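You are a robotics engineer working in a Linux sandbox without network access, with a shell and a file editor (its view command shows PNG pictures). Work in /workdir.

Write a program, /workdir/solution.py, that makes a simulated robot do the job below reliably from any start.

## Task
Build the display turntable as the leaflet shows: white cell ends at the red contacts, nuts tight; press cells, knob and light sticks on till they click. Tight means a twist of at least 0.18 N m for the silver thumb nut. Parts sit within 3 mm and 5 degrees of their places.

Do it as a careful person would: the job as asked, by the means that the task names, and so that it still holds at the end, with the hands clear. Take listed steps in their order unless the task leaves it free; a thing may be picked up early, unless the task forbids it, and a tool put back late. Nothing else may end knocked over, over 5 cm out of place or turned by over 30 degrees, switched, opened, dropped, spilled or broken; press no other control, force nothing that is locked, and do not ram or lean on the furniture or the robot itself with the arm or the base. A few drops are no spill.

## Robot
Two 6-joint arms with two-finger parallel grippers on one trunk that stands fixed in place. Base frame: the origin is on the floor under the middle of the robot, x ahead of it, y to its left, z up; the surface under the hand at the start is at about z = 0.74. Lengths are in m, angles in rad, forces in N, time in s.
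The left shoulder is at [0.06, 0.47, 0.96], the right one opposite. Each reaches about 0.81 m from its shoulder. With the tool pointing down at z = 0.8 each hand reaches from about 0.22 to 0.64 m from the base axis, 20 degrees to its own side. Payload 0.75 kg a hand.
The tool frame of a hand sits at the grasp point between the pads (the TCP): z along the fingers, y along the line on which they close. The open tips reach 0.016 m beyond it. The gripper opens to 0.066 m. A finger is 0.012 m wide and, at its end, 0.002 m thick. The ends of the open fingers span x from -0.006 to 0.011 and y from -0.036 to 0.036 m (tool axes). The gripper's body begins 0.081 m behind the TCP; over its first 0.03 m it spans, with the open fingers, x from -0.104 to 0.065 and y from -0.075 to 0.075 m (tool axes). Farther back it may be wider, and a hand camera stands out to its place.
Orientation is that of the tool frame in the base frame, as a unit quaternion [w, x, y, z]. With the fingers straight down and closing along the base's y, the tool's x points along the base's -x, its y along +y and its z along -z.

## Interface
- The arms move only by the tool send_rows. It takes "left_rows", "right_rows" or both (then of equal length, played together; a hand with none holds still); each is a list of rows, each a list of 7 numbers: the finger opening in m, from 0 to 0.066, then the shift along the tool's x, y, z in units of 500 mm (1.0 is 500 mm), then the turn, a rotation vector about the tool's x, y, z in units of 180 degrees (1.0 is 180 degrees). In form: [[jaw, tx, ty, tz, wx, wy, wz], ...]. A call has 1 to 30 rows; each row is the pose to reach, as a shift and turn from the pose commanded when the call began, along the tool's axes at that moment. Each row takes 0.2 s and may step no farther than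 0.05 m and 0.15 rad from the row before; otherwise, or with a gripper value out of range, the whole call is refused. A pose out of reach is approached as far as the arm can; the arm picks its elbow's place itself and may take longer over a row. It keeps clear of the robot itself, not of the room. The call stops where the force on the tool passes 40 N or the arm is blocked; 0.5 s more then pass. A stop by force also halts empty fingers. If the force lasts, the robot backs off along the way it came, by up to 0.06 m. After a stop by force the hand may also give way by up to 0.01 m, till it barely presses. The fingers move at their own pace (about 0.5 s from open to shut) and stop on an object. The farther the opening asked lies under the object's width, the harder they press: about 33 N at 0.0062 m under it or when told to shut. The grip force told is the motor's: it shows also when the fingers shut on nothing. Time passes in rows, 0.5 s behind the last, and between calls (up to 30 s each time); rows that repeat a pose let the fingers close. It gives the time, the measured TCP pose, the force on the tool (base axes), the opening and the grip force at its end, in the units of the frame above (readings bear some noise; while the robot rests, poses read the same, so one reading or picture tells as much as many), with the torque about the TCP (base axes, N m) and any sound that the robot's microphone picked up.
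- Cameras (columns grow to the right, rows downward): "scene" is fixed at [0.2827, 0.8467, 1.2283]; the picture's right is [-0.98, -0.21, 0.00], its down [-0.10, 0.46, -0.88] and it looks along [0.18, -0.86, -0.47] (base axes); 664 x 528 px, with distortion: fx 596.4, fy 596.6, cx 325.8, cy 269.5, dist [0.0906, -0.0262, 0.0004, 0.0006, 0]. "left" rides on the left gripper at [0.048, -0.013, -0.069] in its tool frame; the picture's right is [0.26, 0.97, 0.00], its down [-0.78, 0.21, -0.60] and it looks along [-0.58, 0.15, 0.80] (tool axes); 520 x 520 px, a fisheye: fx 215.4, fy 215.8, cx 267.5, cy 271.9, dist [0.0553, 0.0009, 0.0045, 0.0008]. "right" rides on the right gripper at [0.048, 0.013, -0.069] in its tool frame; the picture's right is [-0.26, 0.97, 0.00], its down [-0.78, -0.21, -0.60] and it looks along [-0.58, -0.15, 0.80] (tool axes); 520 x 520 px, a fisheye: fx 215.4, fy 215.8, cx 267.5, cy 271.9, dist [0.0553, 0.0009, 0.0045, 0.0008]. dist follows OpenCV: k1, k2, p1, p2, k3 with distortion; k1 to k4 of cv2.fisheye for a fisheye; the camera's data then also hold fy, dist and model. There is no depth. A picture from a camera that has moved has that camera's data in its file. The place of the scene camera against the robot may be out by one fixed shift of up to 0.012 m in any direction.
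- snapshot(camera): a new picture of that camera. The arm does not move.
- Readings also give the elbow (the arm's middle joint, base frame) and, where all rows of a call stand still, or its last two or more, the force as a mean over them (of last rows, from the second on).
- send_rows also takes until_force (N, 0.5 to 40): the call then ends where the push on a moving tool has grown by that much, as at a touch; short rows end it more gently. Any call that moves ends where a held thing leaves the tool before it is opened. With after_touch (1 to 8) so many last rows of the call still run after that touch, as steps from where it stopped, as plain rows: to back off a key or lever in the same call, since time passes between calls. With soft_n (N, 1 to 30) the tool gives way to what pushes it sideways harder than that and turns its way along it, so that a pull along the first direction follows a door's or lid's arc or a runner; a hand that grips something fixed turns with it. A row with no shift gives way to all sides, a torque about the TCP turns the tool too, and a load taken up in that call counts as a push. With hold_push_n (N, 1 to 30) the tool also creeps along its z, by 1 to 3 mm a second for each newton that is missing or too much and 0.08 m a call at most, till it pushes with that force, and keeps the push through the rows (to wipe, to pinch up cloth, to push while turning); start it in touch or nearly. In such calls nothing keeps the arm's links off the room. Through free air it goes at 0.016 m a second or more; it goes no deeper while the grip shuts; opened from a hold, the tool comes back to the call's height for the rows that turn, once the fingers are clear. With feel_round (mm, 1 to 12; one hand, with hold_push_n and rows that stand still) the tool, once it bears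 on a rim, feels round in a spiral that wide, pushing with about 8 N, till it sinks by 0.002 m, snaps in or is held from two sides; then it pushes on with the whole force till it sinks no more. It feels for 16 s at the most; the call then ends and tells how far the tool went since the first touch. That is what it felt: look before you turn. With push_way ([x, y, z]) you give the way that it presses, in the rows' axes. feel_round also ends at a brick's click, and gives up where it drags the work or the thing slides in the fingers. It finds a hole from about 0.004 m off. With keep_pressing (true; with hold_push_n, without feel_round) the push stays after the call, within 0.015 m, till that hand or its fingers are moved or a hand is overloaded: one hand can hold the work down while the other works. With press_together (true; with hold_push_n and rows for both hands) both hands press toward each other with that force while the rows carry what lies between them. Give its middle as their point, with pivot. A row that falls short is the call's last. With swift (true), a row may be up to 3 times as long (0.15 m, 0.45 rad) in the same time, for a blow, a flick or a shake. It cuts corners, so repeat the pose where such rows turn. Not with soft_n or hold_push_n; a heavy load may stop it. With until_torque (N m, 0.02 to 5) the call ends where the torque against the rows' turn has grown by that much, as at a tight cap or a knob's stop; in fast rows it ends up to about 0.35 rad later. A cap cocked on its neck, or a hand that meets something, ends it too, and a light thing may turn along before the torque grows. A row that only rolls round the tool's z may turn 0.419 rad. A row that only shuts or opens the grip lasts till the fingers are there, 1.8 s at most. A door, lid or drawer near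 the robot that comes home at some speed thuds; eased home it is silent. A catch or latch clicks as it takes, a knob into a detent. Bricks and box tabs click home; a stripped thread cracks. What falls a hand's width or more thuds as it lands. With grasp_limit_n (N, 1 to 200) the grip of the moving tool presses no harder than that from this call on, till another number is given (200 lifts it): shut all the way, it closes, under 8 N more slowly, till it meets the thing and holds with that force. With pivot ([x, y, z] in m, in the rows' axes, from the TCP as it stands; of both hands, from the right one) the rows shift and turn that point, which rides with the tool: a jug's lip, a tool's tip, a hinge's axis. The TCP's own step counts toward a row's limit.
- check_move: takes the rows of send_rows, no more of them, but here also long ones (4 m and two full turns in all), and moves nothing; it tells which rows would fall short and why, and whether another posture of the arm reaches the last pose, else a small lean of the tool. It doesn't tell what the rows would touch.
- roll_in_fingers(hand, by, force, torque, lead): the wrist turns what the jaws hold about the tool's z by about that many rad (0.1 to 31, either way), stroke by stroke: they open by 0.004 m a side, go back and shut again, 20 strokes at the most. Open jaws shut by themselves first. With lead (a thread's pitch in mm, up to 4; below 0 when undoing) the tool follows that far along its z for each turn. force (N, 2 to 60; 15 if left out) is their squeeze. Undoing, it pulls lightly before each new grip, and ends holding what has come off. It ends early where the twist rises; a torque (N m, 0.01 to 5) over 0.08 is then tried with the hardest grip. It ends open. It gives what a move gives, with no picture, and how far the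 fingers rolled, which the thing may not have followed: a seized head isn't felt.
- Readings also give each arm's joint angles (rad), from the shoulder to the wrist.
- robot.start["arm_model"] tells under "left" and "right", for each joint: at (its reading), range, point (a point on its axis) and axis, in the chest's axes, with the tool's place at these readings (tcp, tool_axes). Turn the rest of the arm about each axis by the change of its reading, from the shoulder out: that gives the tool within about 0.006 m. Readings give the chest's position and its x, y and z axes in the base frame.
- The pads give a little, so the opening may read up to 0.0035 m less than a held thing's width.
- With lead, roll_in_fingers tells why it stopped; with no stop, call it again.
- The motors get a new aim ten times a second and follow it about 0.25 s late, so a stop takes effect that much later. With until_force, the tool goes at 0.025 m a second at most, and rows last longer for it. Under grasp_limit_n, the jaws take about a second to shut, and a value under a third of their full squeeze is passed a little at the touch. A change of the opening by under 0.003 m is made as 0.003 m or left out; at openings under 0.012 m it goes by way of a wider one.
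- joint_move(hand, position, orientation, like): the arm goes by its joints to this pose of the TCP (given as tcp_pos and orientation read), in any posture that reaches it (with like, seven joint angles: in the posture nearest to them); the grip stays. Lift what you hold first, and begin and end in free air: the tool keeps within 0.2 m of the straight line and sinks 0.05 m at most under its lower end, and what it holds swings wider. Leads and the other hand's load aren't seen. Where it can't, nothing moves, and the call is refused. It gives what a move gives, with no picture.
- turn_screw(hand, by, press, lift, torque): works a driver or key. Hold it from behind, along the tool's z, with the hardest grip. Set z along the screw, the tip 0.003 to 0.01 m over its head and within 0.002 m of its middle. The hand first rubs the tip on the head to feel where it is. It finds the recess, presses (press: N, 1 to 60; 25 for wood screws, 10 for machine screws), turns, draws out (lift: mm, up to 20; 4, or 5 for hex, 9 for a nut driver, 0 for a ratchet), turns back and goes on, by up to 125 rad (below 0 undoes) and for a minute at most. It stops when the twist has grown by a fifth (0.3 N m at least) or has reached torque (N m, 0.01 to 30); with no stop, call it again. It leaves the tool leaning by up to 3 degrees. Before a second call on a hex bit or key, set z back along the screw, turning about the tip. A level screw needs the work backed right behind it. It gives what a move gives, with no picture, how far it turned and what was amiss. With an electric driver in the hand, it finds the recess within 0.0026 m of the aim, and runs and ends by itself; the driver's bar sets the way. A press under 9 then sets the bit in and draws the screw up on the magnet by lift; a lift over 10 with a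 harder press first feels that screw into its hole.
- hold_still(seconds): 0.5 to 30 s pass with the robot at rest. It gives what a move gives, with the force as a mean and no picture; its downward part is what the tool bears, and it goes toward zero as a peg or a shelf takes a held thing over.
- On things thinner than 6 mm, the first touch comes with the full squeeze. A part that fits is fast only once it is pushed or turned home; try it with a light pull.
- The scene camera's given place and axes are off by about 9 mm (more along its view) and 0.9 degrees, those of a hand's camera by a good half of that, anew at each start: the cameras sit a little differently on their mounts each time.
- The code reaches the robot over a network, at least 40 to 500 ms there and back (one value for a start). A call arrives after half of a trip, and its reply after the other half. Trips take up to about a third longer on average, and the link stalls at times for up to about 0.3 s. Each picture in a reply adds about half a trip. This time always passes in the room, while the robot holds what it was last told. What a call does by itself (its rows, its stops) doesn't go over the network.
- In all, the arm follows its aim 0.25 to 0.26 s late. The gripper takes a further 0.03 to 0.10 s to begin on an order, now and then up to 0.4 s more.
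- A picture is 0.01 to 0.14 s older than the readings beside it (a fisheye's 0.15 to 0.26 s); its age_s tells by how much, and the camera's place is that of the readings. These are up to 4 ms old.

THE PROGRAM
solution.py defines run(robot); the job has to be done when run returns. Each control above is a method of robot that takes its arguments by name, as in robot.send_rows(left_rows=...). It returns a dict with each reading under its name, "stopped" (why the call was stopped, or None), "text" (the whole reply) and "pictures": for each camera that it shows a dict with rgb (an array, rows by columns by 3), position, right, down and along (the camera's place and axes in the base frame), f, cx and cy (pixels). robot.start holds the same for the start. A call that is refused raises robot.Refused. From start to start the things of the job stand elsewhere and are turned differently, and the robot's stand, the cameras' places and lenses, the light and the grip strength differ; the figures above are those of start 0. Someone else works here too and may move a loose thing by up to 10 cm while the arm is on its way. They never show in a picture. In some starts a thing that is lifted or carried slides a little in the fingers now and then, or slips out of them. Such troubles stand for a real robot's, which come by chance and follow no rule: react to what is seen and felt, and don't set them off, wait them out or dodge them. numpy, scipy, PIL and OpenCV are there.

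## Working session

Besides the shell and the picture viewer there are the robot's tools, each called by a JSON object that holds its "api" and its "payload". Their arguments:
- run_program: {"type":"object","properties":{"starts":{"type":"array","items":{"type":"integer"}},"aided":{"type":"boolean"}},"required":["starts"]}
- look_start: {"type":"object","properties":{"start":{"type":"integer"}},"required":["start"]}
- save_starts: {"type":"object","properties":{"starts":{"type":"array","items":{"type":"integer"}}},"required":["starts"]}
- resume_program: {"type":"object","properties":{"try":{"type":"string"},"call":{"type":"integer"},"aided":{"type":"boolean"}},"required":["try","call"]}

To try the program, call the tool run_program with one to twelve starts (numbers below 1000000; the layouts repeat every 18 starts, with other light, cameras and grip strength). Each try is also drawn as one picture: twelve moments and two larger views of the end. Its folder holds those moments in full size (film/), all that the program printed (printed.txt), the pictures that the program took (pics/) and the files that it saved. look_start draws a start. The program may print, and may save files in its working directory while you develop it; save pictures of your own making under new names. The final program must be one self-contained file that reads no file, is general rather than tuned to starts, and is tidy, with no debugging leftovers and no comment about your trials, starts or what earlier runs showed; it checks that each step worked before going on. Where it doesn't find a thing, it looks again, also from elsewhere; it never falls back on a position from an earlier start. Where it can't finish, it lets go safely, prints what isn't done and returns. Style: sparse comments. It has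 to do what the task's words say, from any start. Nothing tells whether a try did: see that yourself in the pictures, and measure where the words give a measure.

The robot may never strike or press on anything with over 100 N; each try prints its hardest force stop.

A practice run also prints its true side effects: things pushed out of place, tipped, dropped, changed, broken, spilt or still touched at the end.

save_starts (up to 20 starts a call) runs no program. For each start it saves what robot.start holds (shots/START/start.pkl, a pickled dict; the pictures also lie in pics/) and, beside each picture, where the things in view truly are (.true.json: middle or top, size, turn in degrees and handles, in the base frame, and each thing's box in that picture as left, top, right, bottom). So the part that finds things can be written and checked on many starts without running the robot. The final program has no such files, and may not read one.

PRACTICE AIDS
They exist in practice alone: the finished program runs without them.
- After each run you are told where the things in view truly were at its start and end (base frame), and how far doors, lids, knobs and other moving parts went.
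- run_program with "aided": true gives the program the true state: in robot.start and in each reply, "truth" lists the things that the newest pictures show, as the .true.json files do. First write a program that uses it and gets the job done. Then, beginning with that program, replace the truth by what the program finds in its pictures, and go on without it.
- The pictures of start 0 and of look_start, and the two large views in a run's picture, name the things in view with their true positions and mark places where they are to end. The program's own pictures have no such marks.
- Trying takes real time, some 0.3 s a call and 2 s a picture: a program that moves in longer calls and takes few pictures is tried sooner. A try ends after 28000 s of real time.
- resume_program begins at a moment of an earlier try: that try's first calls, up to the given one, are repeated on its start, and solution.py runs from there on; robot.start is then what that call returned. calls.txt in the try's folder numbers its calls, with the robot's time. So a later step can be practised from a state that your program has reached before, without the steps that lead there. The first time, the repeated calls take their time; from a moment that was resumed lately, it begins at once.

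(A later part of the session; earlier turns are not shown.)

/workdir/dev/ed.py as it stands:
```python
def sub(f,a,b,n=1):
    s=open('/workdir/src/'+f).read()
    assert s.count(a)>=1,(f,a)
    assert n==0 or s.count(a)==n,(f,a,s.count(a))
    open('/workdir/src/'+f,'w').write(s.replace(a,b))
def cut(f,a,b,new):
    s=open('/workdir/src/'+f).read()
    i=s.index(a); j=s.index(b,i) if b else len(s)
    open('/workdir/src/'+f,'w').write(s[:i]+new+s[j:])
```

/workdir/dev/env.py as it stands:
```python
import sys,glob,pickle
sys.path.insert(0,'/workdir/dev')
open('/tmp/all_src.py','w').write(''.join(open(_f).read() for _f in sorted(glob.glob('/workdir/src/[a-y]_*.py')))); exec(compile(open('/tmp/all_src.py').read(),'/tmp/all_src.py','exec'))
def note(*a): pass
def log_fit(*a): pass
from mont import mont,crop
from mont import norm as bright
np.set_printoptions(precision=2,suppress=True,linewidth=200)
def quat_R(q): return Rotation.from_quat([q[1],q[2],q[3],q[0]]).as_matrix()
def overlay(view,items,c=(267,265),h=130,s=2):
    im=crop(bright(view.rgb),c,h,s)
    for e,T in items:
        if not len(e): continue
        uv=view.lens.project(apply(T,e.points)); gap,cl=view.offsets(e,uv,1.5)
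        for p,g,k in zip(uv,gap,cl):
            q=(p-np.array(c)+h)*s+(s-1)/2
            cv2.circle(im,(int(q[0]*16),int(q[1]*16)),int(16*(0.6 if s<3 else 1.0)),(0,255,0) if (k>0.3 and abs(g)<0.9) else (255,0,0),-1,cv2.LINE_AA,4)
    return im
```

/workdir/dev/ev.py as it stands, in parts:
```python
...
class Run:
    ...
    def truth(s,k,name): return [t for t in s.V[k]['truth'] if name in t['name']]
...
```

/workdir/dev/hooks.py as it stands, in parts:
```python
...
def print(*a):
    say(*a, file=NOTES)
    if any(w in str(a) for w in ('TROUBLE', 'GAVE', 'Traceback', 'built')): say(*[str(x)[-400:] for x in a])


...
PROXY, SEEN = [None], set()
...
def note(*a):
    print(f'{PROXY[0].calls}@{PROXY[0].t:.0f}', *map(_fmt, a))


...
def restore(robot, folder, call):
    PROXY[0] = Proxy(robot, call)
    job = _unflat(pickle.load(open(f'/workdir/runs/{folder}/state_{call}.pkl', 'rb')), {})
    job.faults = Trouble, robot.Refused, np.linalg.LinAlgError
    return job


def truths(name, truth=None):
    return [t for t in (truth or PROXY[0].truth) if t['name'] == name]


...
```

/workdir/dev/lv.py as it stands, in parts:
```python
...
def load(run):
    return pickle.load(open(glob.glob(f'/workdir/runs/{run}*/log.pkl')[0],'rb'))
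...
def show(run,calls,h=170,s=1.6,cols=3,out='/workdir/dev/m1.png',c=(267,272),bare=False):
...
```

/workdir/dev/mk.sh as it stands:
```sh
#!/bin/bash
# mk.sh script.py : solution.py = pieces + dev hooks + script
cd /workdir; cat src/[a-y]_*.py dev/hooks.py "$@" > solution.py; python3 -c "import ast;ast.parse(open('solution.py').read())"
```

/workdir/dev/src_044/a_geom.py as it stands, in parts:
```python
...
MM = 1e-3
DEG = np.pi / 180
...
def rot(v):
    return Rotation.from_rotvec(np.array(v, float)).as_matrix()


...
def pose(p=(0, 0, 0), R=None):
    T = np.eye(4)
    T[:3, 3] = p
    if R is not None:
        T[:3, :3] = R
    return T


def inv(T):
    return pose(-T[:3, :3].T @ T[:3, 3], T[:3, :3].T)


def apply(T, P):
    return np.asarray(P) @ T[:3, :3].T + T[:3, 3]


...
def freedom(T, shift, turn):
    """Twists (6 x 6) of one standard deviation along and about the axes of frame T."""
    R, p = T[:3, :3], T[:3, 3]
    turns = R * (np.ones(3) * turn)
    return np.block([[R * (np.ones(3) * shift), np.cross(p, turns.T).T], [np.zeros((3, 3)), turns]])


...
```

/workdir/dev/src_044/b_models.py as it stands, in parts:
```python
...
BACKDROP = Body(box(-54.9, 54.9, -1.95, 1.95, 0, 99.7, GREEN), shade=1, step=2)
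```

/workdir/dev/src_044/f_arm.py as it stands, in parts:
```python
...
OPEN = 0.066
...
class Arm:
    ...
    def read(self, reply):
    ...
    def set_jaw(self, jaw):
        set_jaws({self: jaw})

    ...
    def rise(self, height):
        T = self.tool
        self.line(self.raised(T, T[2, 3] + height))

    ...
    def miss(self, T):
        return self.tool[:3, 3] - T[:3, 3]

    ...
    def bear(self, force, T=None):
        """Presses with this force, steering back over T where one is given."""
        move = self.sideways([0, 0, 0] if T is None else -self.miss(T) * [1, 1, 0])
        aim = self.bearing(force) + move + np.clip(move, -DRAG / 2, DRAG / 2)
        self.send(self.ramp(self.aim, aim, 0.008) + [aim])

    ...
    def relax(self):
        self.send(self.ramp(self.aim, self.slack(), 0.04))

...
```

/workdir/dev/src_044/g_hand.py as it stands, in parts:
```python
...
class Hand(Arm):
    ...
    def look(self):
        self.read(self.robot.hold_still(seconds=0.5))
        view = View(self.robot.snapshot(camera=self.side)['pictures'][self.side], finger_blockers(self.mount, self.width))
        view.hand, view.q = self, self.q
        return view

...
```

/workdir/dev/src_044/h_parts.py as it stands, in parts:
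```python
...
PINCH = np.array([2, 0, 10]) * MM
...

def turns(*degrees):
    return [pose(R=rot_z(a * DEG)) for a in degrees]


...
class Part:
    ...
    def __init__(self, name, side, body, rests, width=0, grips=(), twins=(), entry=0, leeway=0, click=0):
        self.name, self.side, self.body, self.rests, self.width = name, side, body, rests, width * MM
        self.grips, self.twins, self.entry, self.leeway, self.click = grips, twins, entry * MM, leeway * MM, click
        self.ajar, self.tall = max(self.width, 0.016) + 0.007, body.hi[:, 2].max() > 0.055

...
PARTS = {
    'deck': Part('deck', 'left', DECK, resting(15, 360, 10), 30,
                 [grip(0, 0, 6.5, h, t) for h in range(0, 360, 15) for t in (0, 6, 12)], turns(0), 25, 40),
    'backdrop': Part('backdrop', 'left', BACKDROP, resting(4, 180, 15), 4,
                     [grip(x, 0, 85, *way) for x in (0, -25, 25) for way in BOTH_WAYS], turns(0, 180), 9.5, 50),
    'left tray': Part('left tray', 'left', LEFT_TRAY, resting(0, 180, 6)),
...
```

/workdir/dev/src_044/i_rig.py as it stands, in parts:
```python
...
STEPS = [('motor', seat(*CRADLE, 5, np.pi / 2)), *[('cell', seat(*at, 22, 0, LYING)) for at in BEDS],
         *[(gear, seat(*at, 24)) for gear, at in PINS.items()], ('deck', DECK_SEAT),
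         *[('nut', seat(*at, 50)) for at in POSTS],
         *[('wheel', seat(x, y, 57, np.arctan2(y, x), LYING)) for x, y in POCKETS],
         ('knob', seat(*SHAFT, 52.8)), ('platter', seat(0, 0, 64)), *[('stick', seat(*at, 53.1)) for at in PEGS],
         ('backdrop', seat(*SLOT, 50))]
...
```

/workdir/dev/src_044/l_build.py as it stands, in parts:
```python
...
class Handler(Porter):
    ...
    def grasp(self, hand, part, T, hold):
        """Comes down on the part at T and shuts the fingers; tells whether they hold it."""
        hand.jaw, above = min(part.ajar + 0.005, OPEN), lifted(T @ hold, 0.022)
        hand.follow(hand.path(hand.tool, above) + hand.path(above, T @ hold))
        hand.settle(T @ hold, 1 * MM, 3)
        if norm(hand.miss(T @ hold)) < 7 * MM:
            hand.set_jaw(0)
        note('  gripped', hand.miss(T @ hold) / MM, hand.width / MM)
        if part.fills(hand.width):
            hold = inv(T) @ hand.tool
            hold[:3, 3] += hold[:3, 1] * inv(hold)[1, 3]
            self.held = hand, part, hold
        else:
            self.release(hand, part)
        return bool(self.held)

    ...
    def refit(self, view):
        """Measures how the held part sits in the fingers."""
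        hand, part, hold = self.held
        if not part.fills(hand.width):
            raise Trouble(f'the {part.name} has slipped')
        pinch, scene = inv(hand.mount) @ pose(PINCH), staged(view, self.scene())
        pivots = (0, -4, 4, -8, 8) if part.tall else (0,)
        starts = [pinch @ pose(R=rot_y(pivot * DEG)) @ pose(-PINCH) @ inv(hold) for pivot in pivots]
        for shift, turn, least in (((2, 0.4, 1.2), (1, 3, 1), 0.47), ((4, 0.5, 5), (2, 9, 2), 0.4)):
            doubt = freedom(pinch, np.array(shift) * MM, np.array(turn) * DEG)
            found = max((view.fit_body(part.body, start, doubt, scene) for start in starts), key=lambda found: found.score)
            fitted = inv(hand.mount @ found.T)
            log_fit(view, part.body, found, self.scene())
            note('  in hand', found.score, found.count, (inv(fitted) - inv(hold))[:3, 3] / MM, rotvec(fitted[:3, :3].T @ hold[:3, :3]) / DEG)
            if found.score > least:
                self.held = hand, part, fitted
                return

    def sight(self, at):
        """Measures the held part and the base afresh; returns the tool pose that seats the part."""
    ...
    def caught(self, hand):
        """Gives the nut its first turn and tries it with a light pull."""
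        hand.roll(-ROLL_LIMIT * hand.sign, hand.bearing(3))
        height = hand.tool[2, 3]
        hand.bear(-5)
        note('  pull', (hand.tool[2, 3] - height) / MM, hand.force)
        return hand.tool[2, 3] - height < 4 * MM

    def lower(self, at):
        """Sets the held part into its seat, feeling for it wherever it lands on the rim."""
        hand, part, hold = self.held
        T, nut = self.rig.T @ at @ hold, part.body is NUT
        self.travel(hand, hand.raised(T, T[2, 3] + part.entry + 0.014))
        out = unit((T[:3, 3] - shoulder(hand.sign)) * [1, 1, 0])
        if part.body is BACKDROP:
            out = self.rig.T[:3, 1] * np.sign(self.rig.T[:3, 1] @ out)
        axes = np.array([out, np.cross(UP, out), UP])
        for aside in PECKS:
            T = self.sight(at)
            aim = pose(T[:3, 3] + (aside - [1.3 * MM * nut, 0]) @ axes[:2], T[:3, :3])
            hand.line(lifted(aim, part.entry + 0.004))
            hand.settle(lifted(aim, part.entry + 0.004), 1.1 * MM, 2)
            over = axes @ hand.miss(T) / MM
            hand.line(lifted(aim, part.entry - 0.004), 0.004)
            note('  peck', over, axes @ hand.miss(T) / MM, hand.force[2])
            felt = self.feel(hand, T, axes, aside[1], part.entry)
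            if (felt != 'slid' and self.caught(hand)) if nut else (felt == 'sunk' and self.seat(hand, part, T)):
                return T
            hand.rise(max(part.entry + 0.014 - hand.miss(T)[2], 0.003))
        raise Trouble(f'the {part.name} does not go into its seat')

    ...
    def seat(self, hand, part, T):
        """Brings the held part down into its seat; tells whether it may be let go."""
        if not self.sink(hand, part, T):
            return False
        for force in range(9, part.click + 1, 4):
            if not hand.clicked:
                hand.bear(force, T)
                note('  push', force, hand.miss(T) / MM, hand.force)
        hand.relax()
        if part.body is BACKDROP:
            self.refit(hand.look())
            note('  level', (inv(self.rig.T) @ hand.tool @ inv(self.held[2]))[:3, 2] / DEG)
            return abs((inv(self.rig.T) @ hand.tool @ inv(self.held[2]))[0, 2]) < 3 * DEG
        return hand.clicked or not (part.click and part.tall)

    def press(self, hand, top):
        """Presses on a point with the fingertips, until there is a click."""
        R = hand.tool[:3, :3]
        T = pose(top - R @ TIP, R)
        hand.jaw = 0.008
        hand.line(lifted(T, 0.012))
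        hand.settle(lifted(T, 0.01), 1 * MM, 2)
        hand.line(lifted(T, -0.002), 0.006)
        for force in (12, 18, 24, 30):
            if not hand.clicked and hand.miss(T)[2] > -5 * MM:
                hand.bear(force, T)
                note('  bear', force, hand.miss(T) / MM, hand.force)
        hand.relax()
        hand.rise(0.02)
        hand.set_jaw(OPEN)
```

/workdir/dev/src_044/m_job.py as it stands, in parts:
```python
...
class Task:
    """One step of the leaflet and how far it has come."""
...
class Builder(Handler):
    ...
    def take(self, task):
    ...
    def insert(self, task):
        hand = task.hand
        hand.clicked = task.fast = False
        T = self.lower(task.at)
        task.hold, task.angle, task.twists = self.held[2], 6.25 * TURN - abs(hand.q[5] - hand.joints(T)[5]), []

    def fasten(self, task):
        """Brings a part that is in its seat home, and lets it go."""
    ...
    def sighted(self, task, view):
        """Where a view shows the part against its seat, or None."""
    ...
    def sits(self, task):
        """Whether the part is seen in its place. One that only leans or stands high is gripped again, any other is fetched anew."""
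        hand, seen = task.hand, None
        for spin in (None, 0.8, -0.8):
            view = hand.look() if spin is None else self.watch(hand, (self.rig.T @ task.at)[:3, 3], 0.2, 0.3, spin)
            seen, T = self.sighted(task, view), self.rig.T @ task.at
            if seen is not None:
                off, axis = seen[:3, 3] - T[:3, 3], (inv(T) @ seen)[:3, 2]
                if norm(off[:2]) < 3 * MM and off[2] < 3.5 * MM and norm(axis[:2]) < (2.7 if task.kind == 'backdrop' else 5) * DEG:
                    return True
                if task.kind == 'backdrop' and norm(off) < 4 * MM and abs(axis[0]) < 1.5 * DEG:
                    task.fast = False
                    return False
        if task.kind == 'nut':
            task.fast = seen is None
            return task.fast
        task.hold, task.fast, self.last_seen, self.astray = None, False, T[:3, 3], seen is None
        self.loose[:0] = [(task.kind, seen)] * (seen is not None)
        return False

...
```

```bash
cd /workdir && python3 dev/sm.py 044 | cut -c1-1500; for s in 0 2 7 10 11; do echo "== $s"; awk '/done 18/{p=1} p' runs/044_start$s/notes.txt | grep -v rub | cut -c1-130 | head -40; done
```

```text
##### 044_start0
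explored@58: |0@80: |1@152: h h h |2@179: |3@328: h h h h h h h h h |4@348: |5@371: |6@398: inhand0.837/0.4/7.3 |7@476: 1p3r pull0.314 tight 0.01 b0.09 [12 12 22 27 25 42] |8@556: pull0.402 tight -0.01 b0.07 [12 8 19 19 26 38] |9@660: 2p16r pull0.284 tight -0.01 b0.09 [10 8 15 21 36 42] |10@766: 1p3r pick0.867 inhand0.508/3.2/1.4 pull0.469 tight -0.03 b0.07 [9 12 17 23 29 38] |11@786: |12@807: |13@829: inhand0.458/0.2/0.1 inhand0.719/3.4/0.9 |14@848: |15@877: |16@903: |17@1027: 7p52r inhand0.806/3.7/6.1 inhand0.789/6.3/10.8 |18@1055: |19@1101: check 0.945 110 [-0.4 -0.1 -0.9] [-6.7 -0.3 0.1] 1080@1713 TROUBLE THE BACKDROP IS NOT HOME YET inhand0.859/3.3/1.6 | 0p0r built 20 backdrop [0, 0]
##### 044_start10
explored@64: |0@136: h h h |1@194: h h |2@219: |3@394: h h h h h h h h h h lean36 |4@417: |5@438: |6@467: inhand0.793/0.6/6.5 |7@549: 1p3r pull0.0949 tight 0.09 b0.11 [11 15 11 25 33 47] |8@642: 1p8r pull1.1 tight -0.03 b0.1 [14 18 20 31 32 45] |9@726: 1p3r pull0.4 tight 0.11 b0.08 [9 10 10 25 32 40] |10@829: 1p3r pick0.978 inhand0.631/3.2/0.9 pull2.49 tight -0.03 b0.09 [7 8 11 20 35 41] |11@850: |12@870: |13@893: |14@914: |15@942: |16@969: |17@1003: 1p4r |18@1036: 1p5r lean24 |19@1093: 2p9r 1039@1651 TROUBLE THE LEFT HAND CANNOT REACH [0.66 0.41 0.87] found backdrop 1.18@667,385,744 lean24 inhand0.802/4.1/2.1 check 0.791 130 [-0.9 -3.9 3.4] [2.5 -3.6 -0.3] check 0.929 106 [0.4 -0.9 -1.5] [2.6 -0.0 -0.5] | 0p0r built 20 backdrop [2, 2]
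##### 044_start11
explored@61: |0@85: |1@119: pick0.359 found cell 1.15@311,-401,757 |2@174: found cell 0.63@313,-300,757 |3@226: h h |4@246: inhand0.445/0.2/0.4 |5@275: 1p4r |6@302: |7@401: pick0.984 pull0.0991 tight -0.08 b0.08 [18 21 23 24 32 46] |8@515: 2p11r pick0.967 inhand0.777/0.9/4.6 pull0.102 tight 0.04 b0.11 [6 9 12 10 30 39] |9@595: 1p3r pull0.789 tight -0.05 b0.08 [9 11 13 21 32 45] |10@673: 1p5r pull-0.00531 tight 0.08 b0.08 [11 4 16 26 35 41] |11@693: |12@714: inhand0.462/1.3/0.2 inhand0.811/4.7/1.2 |13@735: |14@755: |15@775: |16@803: |17@834: lean24 |18@869: 1p5r inhand0.822/9.2/0.7 |19@917: check 0.903 110 [0.3 -0.7 -1.3] [-6.2 -0.4 -0.1] 894@1350 TROUBLE THE BACKDROP IS NOT HOME YET | 0p0r built 20 backdrop [0, 0]
##### 044_start2
explored@58: |0@145: h h h h h |1@198: h h |2@226: |3@274: h h |4@296: |5@319: |6@349: inhand0.801/0.2/6.3 |7@431: 1p4r pull0.298 tight 0.00 b0.07 [9 9 11 12 29 35] |8@506: 1p3r pull0.407 tight -0.03 b0.08 [11 11 12 14 24 37] |9@582: pull1.12 tight -0.02 b0.07 [8 4 8 24 27 35] |10@683: 1p4r pick0.951 pull0.388 tight -0.07 b0.07 [10 11 10 19 25 35] |11@706: |12@724: |13@745: |14@765: |15@786: |16@808: |17@882: 4p27r inhand0.946/3.0/5.7 |18@910: inhand0.842/4.0/0.4 |19@957: check 0.919 113 [0.1 -1.0 0.0] [-6.3 -0.3 0.2] 936@1450 TROUBLE THE BACKDROP IS NOT HOME YET check 0.942 99 [-0.8 -0.7 -1.6] [-2.5 0.1 0.0] | 0p0r built 20 backdrop [2, 2]
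##### 044_start7
explored@64: |0@132: h h h h |1@189: h h |2@215: |3@270: h h |4@296: 1p3r |5@318: |6@345: |7@426: pull0.093 tight 0.04 b0.09 [14 16 21 27 32 37] |8@501: pull0.401 tight -0.05 b0.08 [8 9 15 26 34 47] |9@578: 1p4r pull-0.215 tight -0.02 b0.07 [10 8 13 21 30 36] |10@697: 2p15r pick0.909 pull0.29 tight -0.21 b0.07 [12 16 14 19 31 42] |11@717: |12@736: |13@756: |14@775: |15@800: |16@823: |17@850: |18@877: inhand0.94/5.6/1.4 |19@942: check 0.833 89 [0.2 0.8 -0.4] [6.2 -0.4 -0.6] 899@1614 TROUBLE THE BACKDROP IS NOT HOME YET check 0.92 108 [-0.4 -1.3 -1.2] [-6.7 -0.0 -0.3] 920@1644 TROUBLE THE BACKDROP IS NOT HOME YET | 0p0r built 20 backdrop [0, 0]
##### 044_start8
explored@58: |0@78: |1@143: h h h | 0p0r 150@274 TROUBLE STOPPED IN ROW 19 (RIGHT HAND): THE HELD THING LEFT THE TOOL;  found cell 0.15@615,-417,757 pick0.182 234@426 TROUBLE THE CELL IS NOWHERE TO BE SEEN 278@504 TROUBLE THE CELL IS NOWHERE TO BE SEEN 322@582 TROUBLE THE CELL IS NOWHERE TO BE SEEN 366@658 TROUBLE THE CELL IS NOWHERE TO BE SEEN found cell -0.13@614,-417,757 pick0.202 found cell -0.43@614,-417,757 pick0.175 490@889 TROUBLE THE CELL IS NOWHERE TO BE SEEN found cell -0.74@614,-418,757 pick0.152 found cell -1.03@615,-418,757 pick0.178 lean22 614@1119 TROUBLE THE CELL IS NOWHERE TO BE SEEN 658@1197 TROUBLE THE CELL IS NOWHERE TO BE SEEN GAVE UP: the cell is nowhere to be seen. Not fitted: cell, orange gear, blue gear, green gear, deck, thumb nut, thumb nut, thumb nut, thumb nut, wheel built 2 backdrop [0, 0]
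== 0
== 1055 t=1677 done 18
1058@1683 pick backdrop 0.946 116 [1.2 -1.3 -0.1] lean 12 left
1062@1689   gripped [-0.2 0.0 2.6] 2.7
1066@1696   in hand 0.917 53 [0.2 -0.5 -0.0] [0.3 0.4 -0.2]
1066@1696   base 0.782 305 [0.1 -1.6 -0.2]
1069@1701   peck [0.0 0.4 12.7] [0.3 -0.6 8.6] 6.8
1071@1703     sink [-0.5 0.6 0.2] 2.9
1074@1706   in hand 0.99 64 [-1.8 1.3 0.2] [-0.7 -0.9 0.0]
1074@1706   level [-0.6 -0.3 57.3]
== 1074 t=1706 entered
1080@1713   check 0.945 110 [-0.4 -0.1 -0.9] [-6.7 -0.3 0.1]
1080@1713 TROUBLE the backdrop is not home yet
1092@1731   gripped [-0.1 1.0 -2.7] 2.7
1095@1733   in hand 0.859 37 [-3.3 -0.0 -1.1] [0.2 -1.6 1.6]
1095@1733   level [-1.5 -0.0 57.3]
1101@1740   check 0.903 102 [-1.2 -1.2 -0.4] [0.3 -0.3 -0.1]
== 1101 t=1740 done 19
The turntable is built.
built 20 backdrop [0, 0]
== 2
== 910 t=1415 done 18
913@1421 pick backdrop 0.938 93 [-1.7 1.2 -0.5] lean 0.101 left
917@1427   gripped [2.1 -1.1 0.6] 3
921@1434   in hand 0.967 56 [1.1 0.2 1.4] [-0.3 0.6 -0.4]
921@1434   base 0.775 218 [-0.5 -0.6 -1.1]
925@1439   peck [-2.2 1.2 14.4] [-0.4 0.0 2.9] 1.4
927@1442     sink [-0.9 -0.2 -1.1] 6.2
930@1444   in hand 0.978 28 [0.2 0.0 0.1] [-0.0 0.1 0.0]
930@1444   level [0.2 -0.0 57.3]
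== 930 t=1444 entered
936@1450   check 0.919 113 [0.1 -1.0 0.0] [-6.3 -0.3 0.2]
936@1450 TROUBLE the backdrop is not home yet
948@1467   gripped [0.3 0.4 -1.8] 3
951@1469   in hand 0.974 29 [-2.8 0.8 -0.2] [-0.5 -1.2 0.3]
951@1469   level [-1.2 -0.6 57.3]
957@1476   check 0.942 99 [-0.8 -0.7 -1.6] [-2.5 0.1 0.0]
== 957 t=1476 done 19
The turntable is built.
built 20 backdrop [2, 2]
== 7
== 877 t=1577 done 18
880@1584 pick backdrop 0.908 106 [7.8 0.6 -0.5] lean 0.015 left
882@1588   gripped [-0.1 0.5 0.1] 2.9
886@1596   in hand 0.929 29 [1.7 -0.7 0.6] [0.4 1.1 0.0]
886@1596   base 0.735 187 [-0.2 -1.2 0.6]
888@1600   peck [-1.4 0.7 12.0] [-0.8 -0.1 8.1] 2.1
890@1603     sink [-0.8 1.4 -0.9] 1.8
893@1606   in hand 0.983 30 [-1.0 0.5 -0.2] [-0.3 -0.5 0.2]
893@1606   level [-0.4 -0.5 57.3]
== 893 t=1606 entered
899@1614   check 0.833 89 [0.2 0.8 -0.4] [6.2 -0.4 -0.6]
899@1614 TROUBLE the backdrop is not home yet
911@1634   gripped [-0.1 0.9 -2.2] 2.9
914@1636   in hand 0.898 30 [-1.2 0.6 -0.2] [-0.4 -0.6 0.1]
914@1636   level [-0.8 -0.5 57.3]
920@1644   check 0.92 108 [-0.4 -1.3 -1.2] [-6.7 -0.0 -0.3]
920@1644 TROUBLE the backdrop is not home yet
933@1665   gripped [-0.6 1.6 0.3] 2.9
936@1668   in hand 0.949 30 [1.1 -0.8 0.5] [0.5 1.1 -0.0]
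936@1668   level [1.0 0.4 57.3]
942@1676   check 0.895 115 [-0.1 -0.3 -0.7] [-0.1 0.5 0.3]
== 942 t=1676 done 19
The turntable is built.
built 20 backdrop [0, 0]
== 10
== 1036 t=1644 done 18
1039@1651 pick backdrop 0.68 151 [13.4 1.1 0.6] lean 12 left
1039@1651 TROUBLE the left hand cannot reach [0.66 0.41 0.87]
1050@1670 found backdrop 1.18@667,385,744
1053@1676 pick backdrop 0.867 124 [-0.2 0.2 -0.5] lean 24 left
1058@1683   gripped [0.0 1.5 3.6] 2.8
1062@1691   in hand 0.854 59 [-0.3 -0.1 -0.0] [0.1 -0.1 -0.2]
1062@1691   base 0.663 342 [-0.1 0.3 0.6]
1066@1697   peck [-0.5 0.2 14.7] [0.1 0.4 10.2] 3.3
1077@1708   in hand 0.747 85 [0.1 1.0 -0.1] [-0.5 0.2 0.2]
1077@1708   base 0.62 266 [-0.1 0.4 0.1]
1079@1712   peck [-1.2 -0.8 15.7] [-0.3 -1.4 6.5] 2.3
1081@1714     sink [-1.3 -1.1 0.4] 2.6
1084@1716   in hand 0.802 59 [-4.1 0.8 0.8] [-0.4 -2.1 0.9]
1084@1716   level [-2.1 -0.8 57.3]
== 1084 t=1716 entered
1090@1723   check 0.791 130 [-0.9 -3.9 3.4] [2.5 -3.6 -0.3]
1093@1727   check 0.929 106 [0.4 -0.9 -1.5] [2.6 -0.0 -0.5]
== 1093 t=1727 done 19
The turntable is built.
built 20 backdrop [2, 2]
== 11
== 869 t=1319 done 18
872@1324 pick backdrop 0.914 99 [-5.5 7.8 -0.3] lean 0.0564 left
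877@1331   gripped [0.4 0.8 -1.6] 2.9
881@1338   in hand 0.794 47 [-0.6 0.1 0.7] [-0.2 -0.3 -0.2]
881@1338   base 0.644 250 [-0.1 -0.0 -0.3]
884@1341   peck [0.1 0.2 11.7] [0.2 -1.1 6.6] 1.6
888@1344   in hand 0.878 56 [0.1 -0.1 0.2] [-0.0 -0.1 0.1]
888@1344   level [-0.1 0.2 57.3]
== 888 t=1344 entered
894@1350   check 0.903 110 [0.3 -0.7 -1.3] [-6.2 -0.4 -0.1]
894@1350 TROUBLE the backdrop is not home yet
908@1377   gripped [0.3 0.1 -1.0] 2.9
911@1379   in hand 0.894 52 [0.5 -0.5 0.3] [0.3 -0.5 -0.1]
911@1379   level [0.6 -0.3 57.3]
917@1385   check 0.876 99 [-0.2 0.5 -0.7] [-0.3 -0.0 0.6]
== 917 t=1385 done 19
The turntable is built.
built 20 backdrop [0, 0]
```

```bash
cd /workdir/dev && sed -n '/done 1$/,$p' ../runs/044_start8/notes.txt | head -12 | cut -c1-150; cat > a_tmp.py <<'EOF'
from ev import *
R=Run('044_start8')
ks=[k for k in sorted(R.V) if 150<k<200]; print(ks)
print(R.truth(ks[0],'cell'))
show('044_start8',ks[:6],h=130,s=2,bare=True,c=(250,240))
EOF
python3 a_tmp.py
```

```text
== 143 t=258 done 1
143@258 stance [0.38 -0.0738] -180 0.0198 0.0295
146@264 pick cell 0.863 98 [-0.1 0.2 -2.7] lean 2 right
148@268   gripped [-0.2 1.1 1.1] 49
   #150 send_rows: stopped in row 19 (right hand): the held thing left the tool; the commanded pose is now the measured one
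150@274 TROUBLE stopped in row 19 (right hand): the held thing left the tool; the commanded pose is now the measured one
158@287 stance [0.38 -0.0736] -180 0.0219 0.0341
194@348 found cell 0.15@615,-417,757
198@359 pick cell 0.182 79 [14.9 -1.4 0.1] lean 10 right
234@426 TROUBLE the cell is nowhere to be seen
242@437 stance [0.38 -0.0737] -180 0.0214 0.0291
278@504 TROUBLE the cell is nowhere to be seen
[158, 161, 164, 167, 170, 173, 176, 179, 182, 185, 188, 191, 194, 198]
[{'name': 'round cell', 'centre': [0.457, -0.067, 0.774], 'size': [0.05, 0.026, 0.026], 'yaw': -102.0, 'tilt': 33, 'foot_top_z': [0.749, 0.798]}, {'name': 'round cell', 'centre': [0.452, -0.097, 0.763], 'size': [0.05, 0.026, 0.026], 'yaw': -179.0, 'tilt': 10, 'foot_top_z': [0.748, 0.779]}]
```

View /workdir/dev/m1.png

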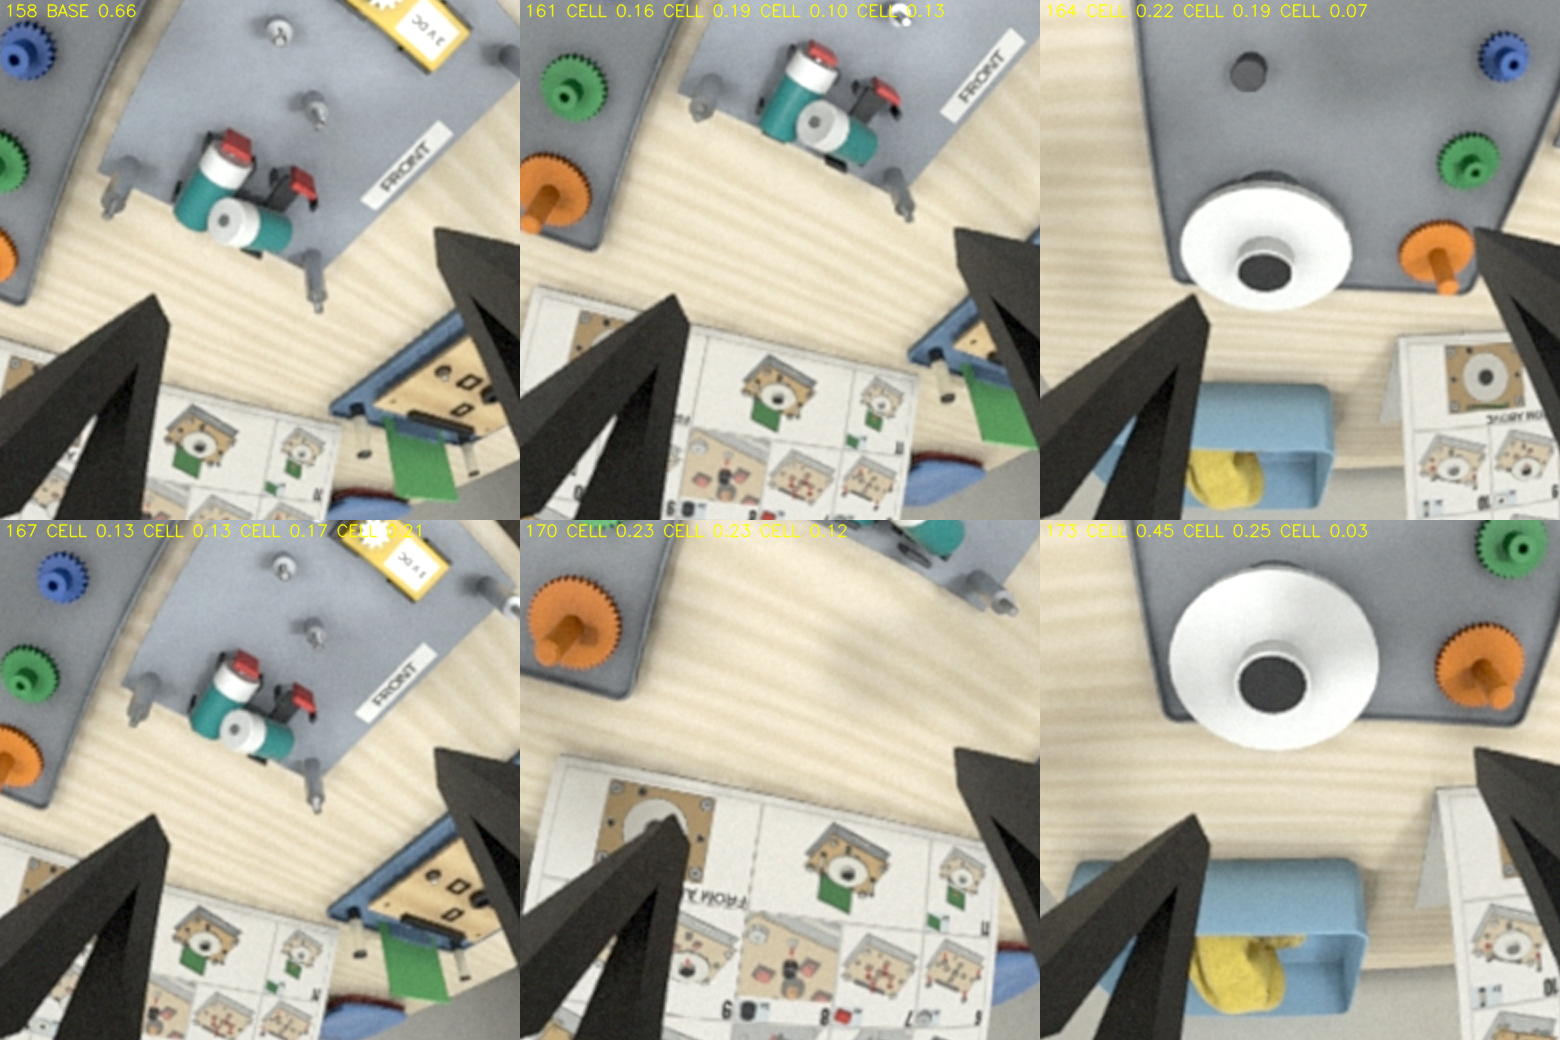

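```bash
cd /workdir && cat > dev/x9.py <<'EOF'


def main(robot):
    job = restore(robot, '044_start0', 1055)
    rng = np.random.default_rng(1)
    part = PARTS['backdrop']; part.ajar = 0.03
    for k in range(15):
        variant = k % 3
        task = Task(*STEPS[19])
        job.take(task); job.insert(task)
        hand = task.hand
        t0 = [(t['centre'], t['tilt']) for t in truths('green backdrop')]
        if variant == 2:
            hand.bear(3)
        else:
            hand.relax()
        p0 = hand.tool
        if variant:
            hand.set_jaw(hand.width + 0.005)
            hand.read(PROXY[0].hold_still(seconds=0.5))
        p1 = hand.tool
        hand.set_jaw(part.ajar)
        job.held = None
        p2 = hand.tool
        hand.look(); t1 = [t['tilt'] for t in truths('green backdrop')]
        hand.rise(0.025); hand.set_jaw(OPEN)
        seen = job.sighted(task, hand.look())
        R = job.rig.T[:3, :3].T
        note('RESULT', variant, t0, t1, [(t['centre'], t['tilt']) for t in truths('green backdrop')], R @ (p1 - p0)[:3, 3] / MM, R @ (p2 - p0)[:3, 3] / MM)
        job.loose.insert(0, ('backdrop', seen))
EOF
dev/mk.sh dev/x9.py
```

```text
(no output)
```

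{"api": "resume_program", "payload": {"try": "044_start0", "call": 1055, "aided": true}}

```text
start 0: the program ran to its end; ended at 2013 s after 265 calls; force stops 0; side effects: none; picture: runs/045_start0/film.png
truly, at the start (base frame, m): turntable base middle [0.47, 0.033, 0.77], turned -87.0 degrees; gear motor middle [0.435, -0.25, 0.757], turned 0.0 degrees; green gear middle [0.51, -0.172, 0.754], turned -90.0 degrees; blue gear middle [0.435, -0.172, 0.754], turned -90.0 degrees; orange gear middle [0.593, -0.172, 0.768], turned -90.0 degrees; plywood deck middle [0.516, 0.316, 0.763], turned -92.0 degrees; red wheel middle [0.354, 0.411, 0.751], turned -92.0 degrees; red wheel middle [0.352, 0.351, 0.751], turned -92.0 degrees; red wheel middle [0.35, 0.291, 0.751], turned -92.0 degrees; red wheel middle [0.348, 0.231, 0.751], turned -92.0 degrees; round platter middle [0.562, -0.329, 0.767], turned 91.0 degrees; green backdrop middle [0.634, 0.313, 0.794], turned -92.0 degrees; round cell middle [0.354, -0.205, 0.757], turned -90.0 degrees; round cell middle [0.354, -0.305, 0.757], turned -90.0 degrees; silver thumb nut middle [0.398, 0.41, 0.752], turned -92.0 degrees; silver thumb nut middle [0.397, 0.35, 0.752], turned -92.0 degrees
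truly, at the end (base frame, m): turntable base middle [0.363, 0.061, 0.77], turned -92.0 degrees; gear motor middle [0.357, -0.006, 0.759], turned -2.0 degrees; plywood deck middle [0.363, 0.062, 0.794], turned -92.0 degrees; round platter middle [0.362, 0.062, 0.817], turned 133.0 degrees; green backdrop middle [0.52, 0.038, 0.742], turned -82.0 degrees; round cell middle [0.344, 0.13, 0.763], turned -93.0 degrees; round cell middle [0.387, 0.129, 0.763], turned -92.0 degrees; silver thumb nut middle [0.434, 0.149, 0.799], turned -139.0 degrees; silver thumb nut middle [0.298, 0.154, 0.799], turned -149.0 degrees; silver thumb nut middle [0.292, -0.026, 0.799], turned -154.0 degrees; silver thumb nut middle [0.428, -0.031, 0.799], turned -179.0 degrees; speed knob middle [0.291, 0.024, 0.803], turned -33.0 degrees; light stick middle [0.359, -0.027, 0.825], turned -107.0 degrees; light stick middle [0.366, 0.15, 0.825], turned -151.0 degrees; deck tray middle [0.485, 0.318, 0.753], turned -92.0 degrees; gear tray middle [0.475, -0.255, 0.747], turned -90.0 degrees
```

```bash
cd /workdir; grep -v "rub\|in hand\|base \|pick\|gripped" runs/045_start0/notes.txt | cut -c1-200 | head -70
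```

```text
1070@1703   peck [-0.9 0.5 11.2] [-0.1 0.5 7.8] 1.8
1072@1705     sink [-1.4 0.5 0.0] 3.2
1075@1708   level [-0.9 -0.7 57.3]
1083@1716   check 0.849 141 [-0.4 -2.3 3.4] [0.6 -2.0 0.1]
1083@1716 RESULT 0 (((0.436 0.06 0.841) 0)) (0) (((0.436 0.059 0.841) 0)) [0.0 0.0 0.0] [-0.3 0.1 0.1]
1098@1737   peck [-2.0 -0.0 12.5] [0.2 0.7 6.1] 1.4
1099@1738     sink [1.2 -0.1 1.3] 9.2
1102@1742     sink [0.4 -0.2 1.4] 10.3
1105@1744   level [0.2 0.5 57.3]
1115@1757   check 0.927 105 [-0.4 -0.2 -1.1] [-0.2 0.6 -0.0]
1115@1757 RESULT 1 (((0.437 0.058 0.841) 0)) (0) (((0.437 0.058 0.841) 0)) [0.5 0.9 -0.9] [0.9 1.3 -1.2]
1131@1779   peck [-0.5 0.3 14.7] [0.4 -0.6 7.3] 0.4
1135@1783   level [0.4 -0.0 57.3]
1145@1796   check 0.945 132 [0.8 0.5 -0.1] [6.7 0.1 -0.0]
1145@1796 RESULT 2 (((0.436 0.059 0.843) 0)) (7) (((0.431 0.059 0.841) 7)) [0.3 0.2 -0.3] [1.1 0.8 -0.8]
1159@1816   peck [-1.8 1.4 12.9] [-1.7 0.1 5.0] 2
1160@1817     sink [-1.0 0.6 0.8] 2.1
1163@1820   level [0.3 0.2 57.3]
1171@1829   check 0.957 95 [0.6 -0.4 -0.7] [0.1 0.1 0.2]
1171@1829 RESULT 0 (((0.436 0.059 0.843) 1)) (0) (((0.437 0.058 0.841) 0)) [0.0 0.0 0.0] [-0.3 -0.3 -0.4]
1184@1847   peck [-0.3 -0.1 11.6] [1.4 -0.4 9.8] 5.8
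1195@1860   peck [-1.9 -0.8 15.2] [-1.0 -0.3 4.2] 2.2
1196@1861     sink [-1.0 -0.1 0.4] 1.8
1199@1863   level [-0.7 -0.2 57.3]
1209@1875   check 0.941 95 [-0.5 -0.8 -1.2] [0.2 0.4 0.4]
1209@1875 RESULT 1 (((0.436 0.059 0.843) 1)) (0) (((0.437 0.058 0.841) 0)) [0.3 0.5 -0.7] [1.0 1.0 -1.2]
1223@1895   peck [-1.0 0.2 11.9] [0.0 -0.9 10.0] 6.9
1232@1905   peck [-0.5 0.3 14.3] [-0.9 -0.2 9.8] 4.2
1242@1916     sink [-1.9 0.3 0.5] 2.5
1245@1918   level [1.4 -0.3 57.3]
1255@1931   check 0.953 91 [-0.2 0.9 -0.7] [1.4 0.3 -0.2]
1255@1931 RESULT 2 (((0.435 0.059 0.843) 1)) (2) (((0.435 0.059 0.841) 2)) [0.4 0.7 -0.9] [0.4 1.0 -1.3]
1271@1954   peck [0.9 0.3 13.4] [0.9 -1.1 9.6] 11.7
1280@1964     sink [-1.7 -0.2 -0.7] 2.7
1283@1966   level [0.4 -0.3 57.3]
1291@1976   check 0.926 104 [0.3 -0.1 0.0] [6.7 0.3 0.0]
1291@1976 RESULT 0 (((0.436 0.059 0.841) 1)) (7) (((0.431 0.058 0.841) 7)) [0.0 0.0 0.0] [-0.6 0.3 -0.3]
1302@1992   peck [-0.5 -0.5 11.6] [-0.3 -0.6 10.4] 1.9
1307@1998     sink [3.1 -0.7 0.1] 2.4
1310@2000   level [-0.5 -1.5 57.3]
1320@2012   check 0.151 117 [-0.6 -0.5 -0.1] [5.1 0.2 -0.2]
1320@2012 RESULT 1 (((0.443 0.056 0.846) 5)) (12) (((0.52 0.038 0.742) 90)) [-1.2 -0.0 -1.2] [-0.8 -0.9 -0.2]
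e "solution.py", line 1712, in take
    task.at = self.fetch(task.kind, task.at, hands, task.part.grips)
              ~~~~~~~~~~^^^^^^^^^^^^^^^^^^^^^^^^^^^^^^^^^^^^^^^^^^^^
  File "solution.py", line 1450, in fetch
    hand, hold, T, goal = self.choose(hands, part, grips, guess, self.rig.T @ at)
                          ~~~~~~~~~~~^^^^^^^^^^^^^^^^^^^^^^^^^^^^^^^^^^^^^^^^^^^^
  File "solution.py", line 1436, in choose
    first, source = best_twin(hand, part, T, hold, scene, 0.025, part.ajar + 0.005)
                    ~~~~~~~~~^^^^^^^^^^^^^^^^^^^^^^^^^^^^^^^^^^^^^^^^^^^^^^^^^^^^^^
  File "solution.py", line 1022, in best_twin
    options = [(strain(hand, T @ twin @ hold, rise), T @ twin) for twin in part.twins]
                             ~~^~~~~~
ValueError: matmul: Input operand 0 does not have enough dimensions (has 0, gufunc core with signature (n?,k),(k,m?)->(n?,m?) requires 1)
```

```bash
cd /workdir/dev && sed -n '/^1291@1976 RESULT/,/RESULT 1/p' ../runs/045_start0/notes.txt | cut -c1-150; python3 - <<'EOF'
from lv import *
LOG,V=load('045_start0')
for k in sorted(V):
    if k>1290: print(k,[(t['centre'],t['tilt'],t['yaw']) for t in V[k]['truth'] if 'backdrop' in t['name'] or 'plywood' in t['name']])
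show('045_start0',[1283,1291,1295,1300,1310,1315],h=170,s=1.5)
EOF
```

```text
1291@1976 RESULT 0 (((0.436 0.059 0.841) 1)) (7) (((0.431 0.058 0.841) 7)) [0.0 0.0 0.0] [-0.6 0.3 -0.3]
1294@1980 pick backdrop 0.956 87 [0.4 -0.3 -0.3] lean 7 left
1296@1983   gripped [0.9 0.3 -2.1] 2.7
1300@1988   in hand 0.802 65 [5.4 -5.9 2.6] [3.2 2.9 -0.1]
1300@1988   base 0.761 189 [0.4 0.2 0.3]
1302@1992   peck [-0.5 -0.5 11.6] [-0.3 -0.6 10.4] 1.9
1303@1994     rub [-0.5 -0.2 10.3]
1304@1995     rub [0.3 -1.2 10.2]
1305@1996     rub [0.5 -1.4 10.2]
1306@1997     rub [2.2 0.1 4.9]
1307@1998     sink [3.1 -0.7 0.1] 2.4
1310@2000   in hand 0.943 38 [0.2 1.3 0.7] [-0.8 0.3 0.3]
1310@2000   level [-0.5 -1.5 57.3]
1320@2012   check 0.151 117 [-0.6 -0.5 -0.1] [5.1 0.2 -0.2]
1320@2012 RESULT 1 (((0.443 0.056 0.846) 5)) (12) (((0.52 0.038 0.742) 90)) [-1.2 -0.0 -1.2] [-0.8 -0.9 -0.2]
1291 [([0.363, 0.062, 0.794], 0, -92.0), ([0.431, 0.058, 0.841], 7, -92.0)]
1294 [([0.363, 0.062, 0.794], 0, -92.0), ([0.431, 0.058, 0.841], 7, -92.0)]
1300 [([0.363, 0.062, 0.794], 0, -92.0), ([0.438, 0.059, 0.866], 1, -92.0)]
1310 [([0.363, 0.062, 0.794], 0, -92.0), ([0.443, 0.056, 0.846], 5, -93.0)]
1316 [([0.363, 0.062, 0.794], 0, -92.0), ([0.437, 0.055, 0.84], 12, -93.0)]
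1320 [([0.363, 0.062, 0.794], 0, -92.0), ([0.52, 0.038, 0.742], 90, -82.0)]
```

View /workdir/dev/m1.png

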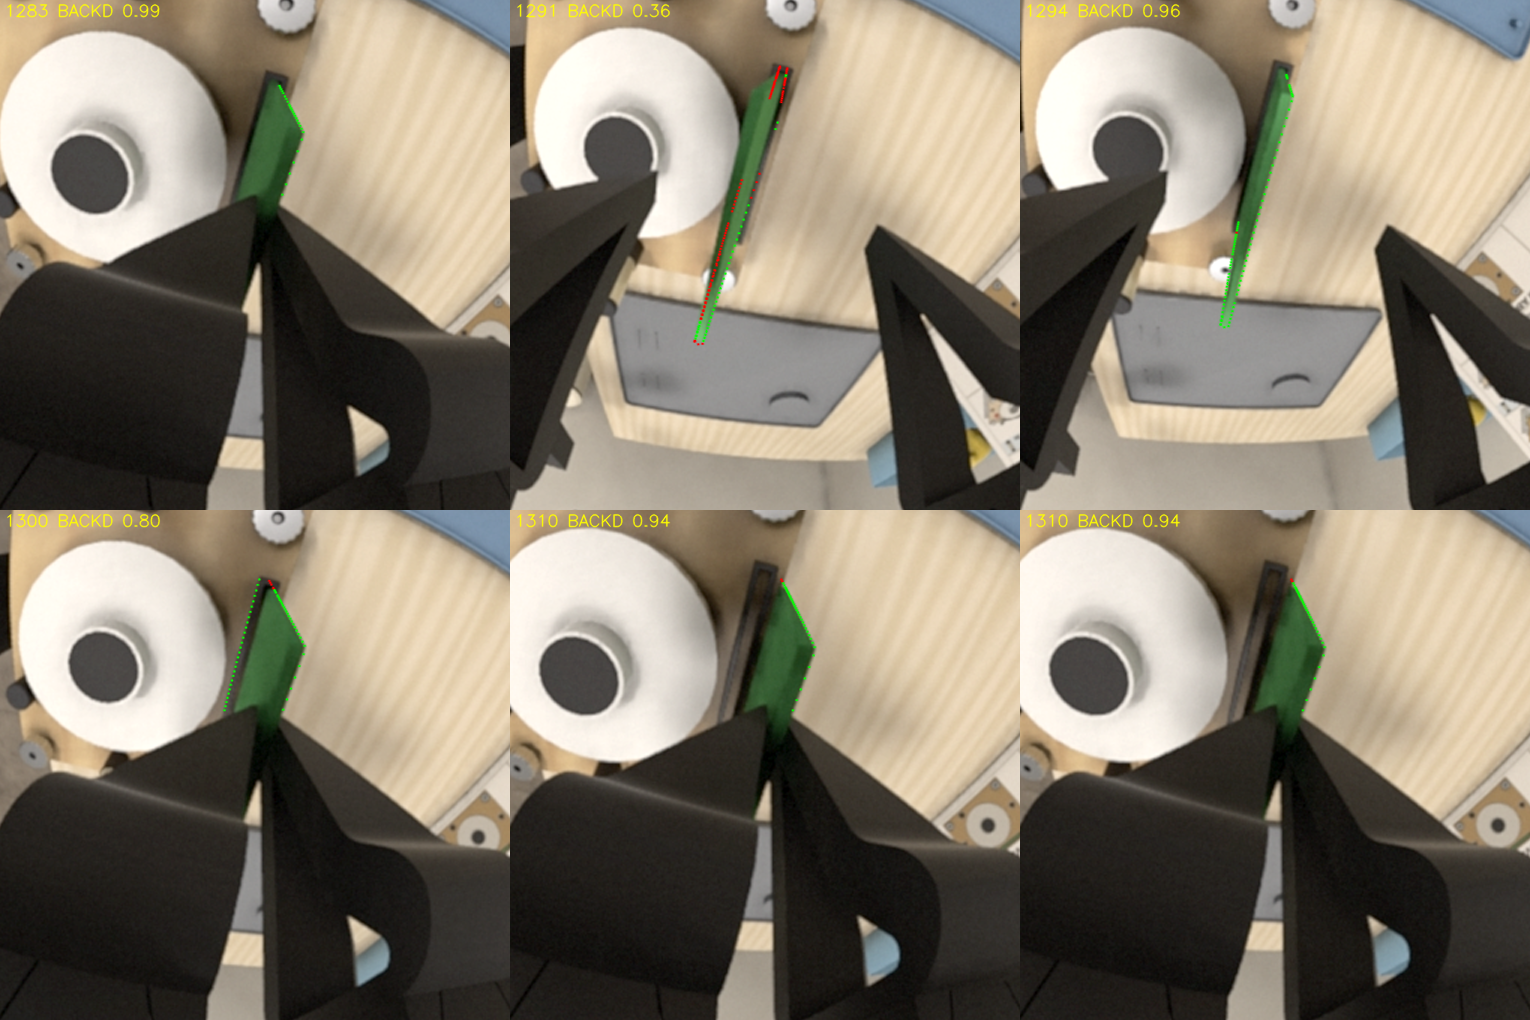

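```bash
cd /workdir/dev && cat > a_tmp.py <<'EOF'
from ed import *
sub('l_build.py', '''            hold = inv(T) @ hand.tool
            hold[:3, 3] += hold[:3, 1] * inv(hold)[1, 3]
            self.held = hand, part, hold
''', '''            self.held = hand, part, squared(inv(T) @ hand.tool, hold)
''')
sub('h_parts.py', '''def turns(*degrees):''', '''def squared(hold, planned):
    """The hold once the pads have centred the part and turned its faces to theirs."""
    side, pinch = planned[:3, 1], apply(hold, PINCH)
    R = rot(np.cross(hold[:3, 1], side)) @ hold[:3, :3]
    return pose(pinch - side * (side @ (pinch - planned[:3, 3])) - R @ PINCH, R)


def turns(*degrees):''')
sub('h_parts.py', "max(self.width, 0.016) + 0.007,", "self.width + (0.007 if width > 10 else 0.028),")
sub('l_build.py', '''        hand.relax()
        hand.set_jaw(max(part.ajar''', '''        hand.relax()
        if part.tall:
            hand.set_jaw(hand.width + 0.0033)
        hand.set_jaw(max(part.ajar''')
sub('l_build.py', '''        for shift, turn, least in (((2, 0.4, 1.2), (1, 3, 1), 0.47), ((4, 0.5, 5), (2, 9, 2), 0.4)):
            doubt = freedom(pinch, np.array(shift) * MM, np.array(turn) * DEG)
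''', '''        for shift, turn, least in (((2, 0.4, 1.2), (1, 3, 1), 0.47), ((4, 0.5, 5), (2, 9, 2), 0.4)):
            doubt = freedom(pinch, np.array(shift) * MM, np.array(turn) * DEG * [0.35 if part.tall else 1, 1, 1])
''')
cut('l_build.py', "        for force in range(9, part.click + 1, 4):", "    def press(", '''        for force in range(9, part.click + 1, 4) or [6] * part.tall:
            if not hand.clicked:
                hand.bear(force, T)
                note('  push', force, hand.miss(T) / MM, hand.force)
        hand.relax()
        return hand.clicked or not (part.click and part.tall)

    def slotted(self, at):
        """Whether the held backdrop is seen between the walls of its slot, and not with a corner on one."""
        self.sight(at)
        hand, _, hold = self.held
        T = inv(self.rig.T @ at) @ hand.tool @ inv(hold)
        note('  level', T[:3, 3] / MM, T[:3, 2] / DEG)
        return abs(T[1, 3]) < 2.5 * MM and abs(T[0, 2]) < 3 * DEG

''')
sub('l_build.py', '''            if (felt != 'slid' and self.caught(hand)) if nut else (felt == 'sunk' and self.seat(hand, part, T)):
                return T
''', '''            if nut:
                if felt != 'slid' and self.caught(hand):
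                    return T
            elif felt == 'sunk' and self.seat(hand, part, T) and (part.body is not BACKDROP or self.slotted(at)):
                return T
''')
sub('h_parts.py', "body.hi[:, 2].max() > 0.055", "bool(body.hi[:, 2].max() > 0.055)")
sub('m_job.py', "(2.7 if task.kind", "(2.2 if task.kind")
EOF
python3 a_tmp.py; cd ..; cat > dev/x9.py <<'EOF'


def main(robot):
    job = restore(robot, '044_start0', 1055); job.astray = False
    for k in range(14):
        task = Task(*STEPS[19])
        job.take(task); job.insert(task)
        hand = task.hand
        t0 = [(t['centre'], t['tilt']) for t in truths('green backdrop')]
        job.fasten(task)
        seen = job.sighted(task, hand.look())
        note('RESULT', t0, [(t['centre'], t['tilt']) for t in truths('green backdrop')])
        job.loose.insert(0, ('backdrop', seen))
EOF
dev/mk.sh dev/x9.py
```

```text
(no output)
```

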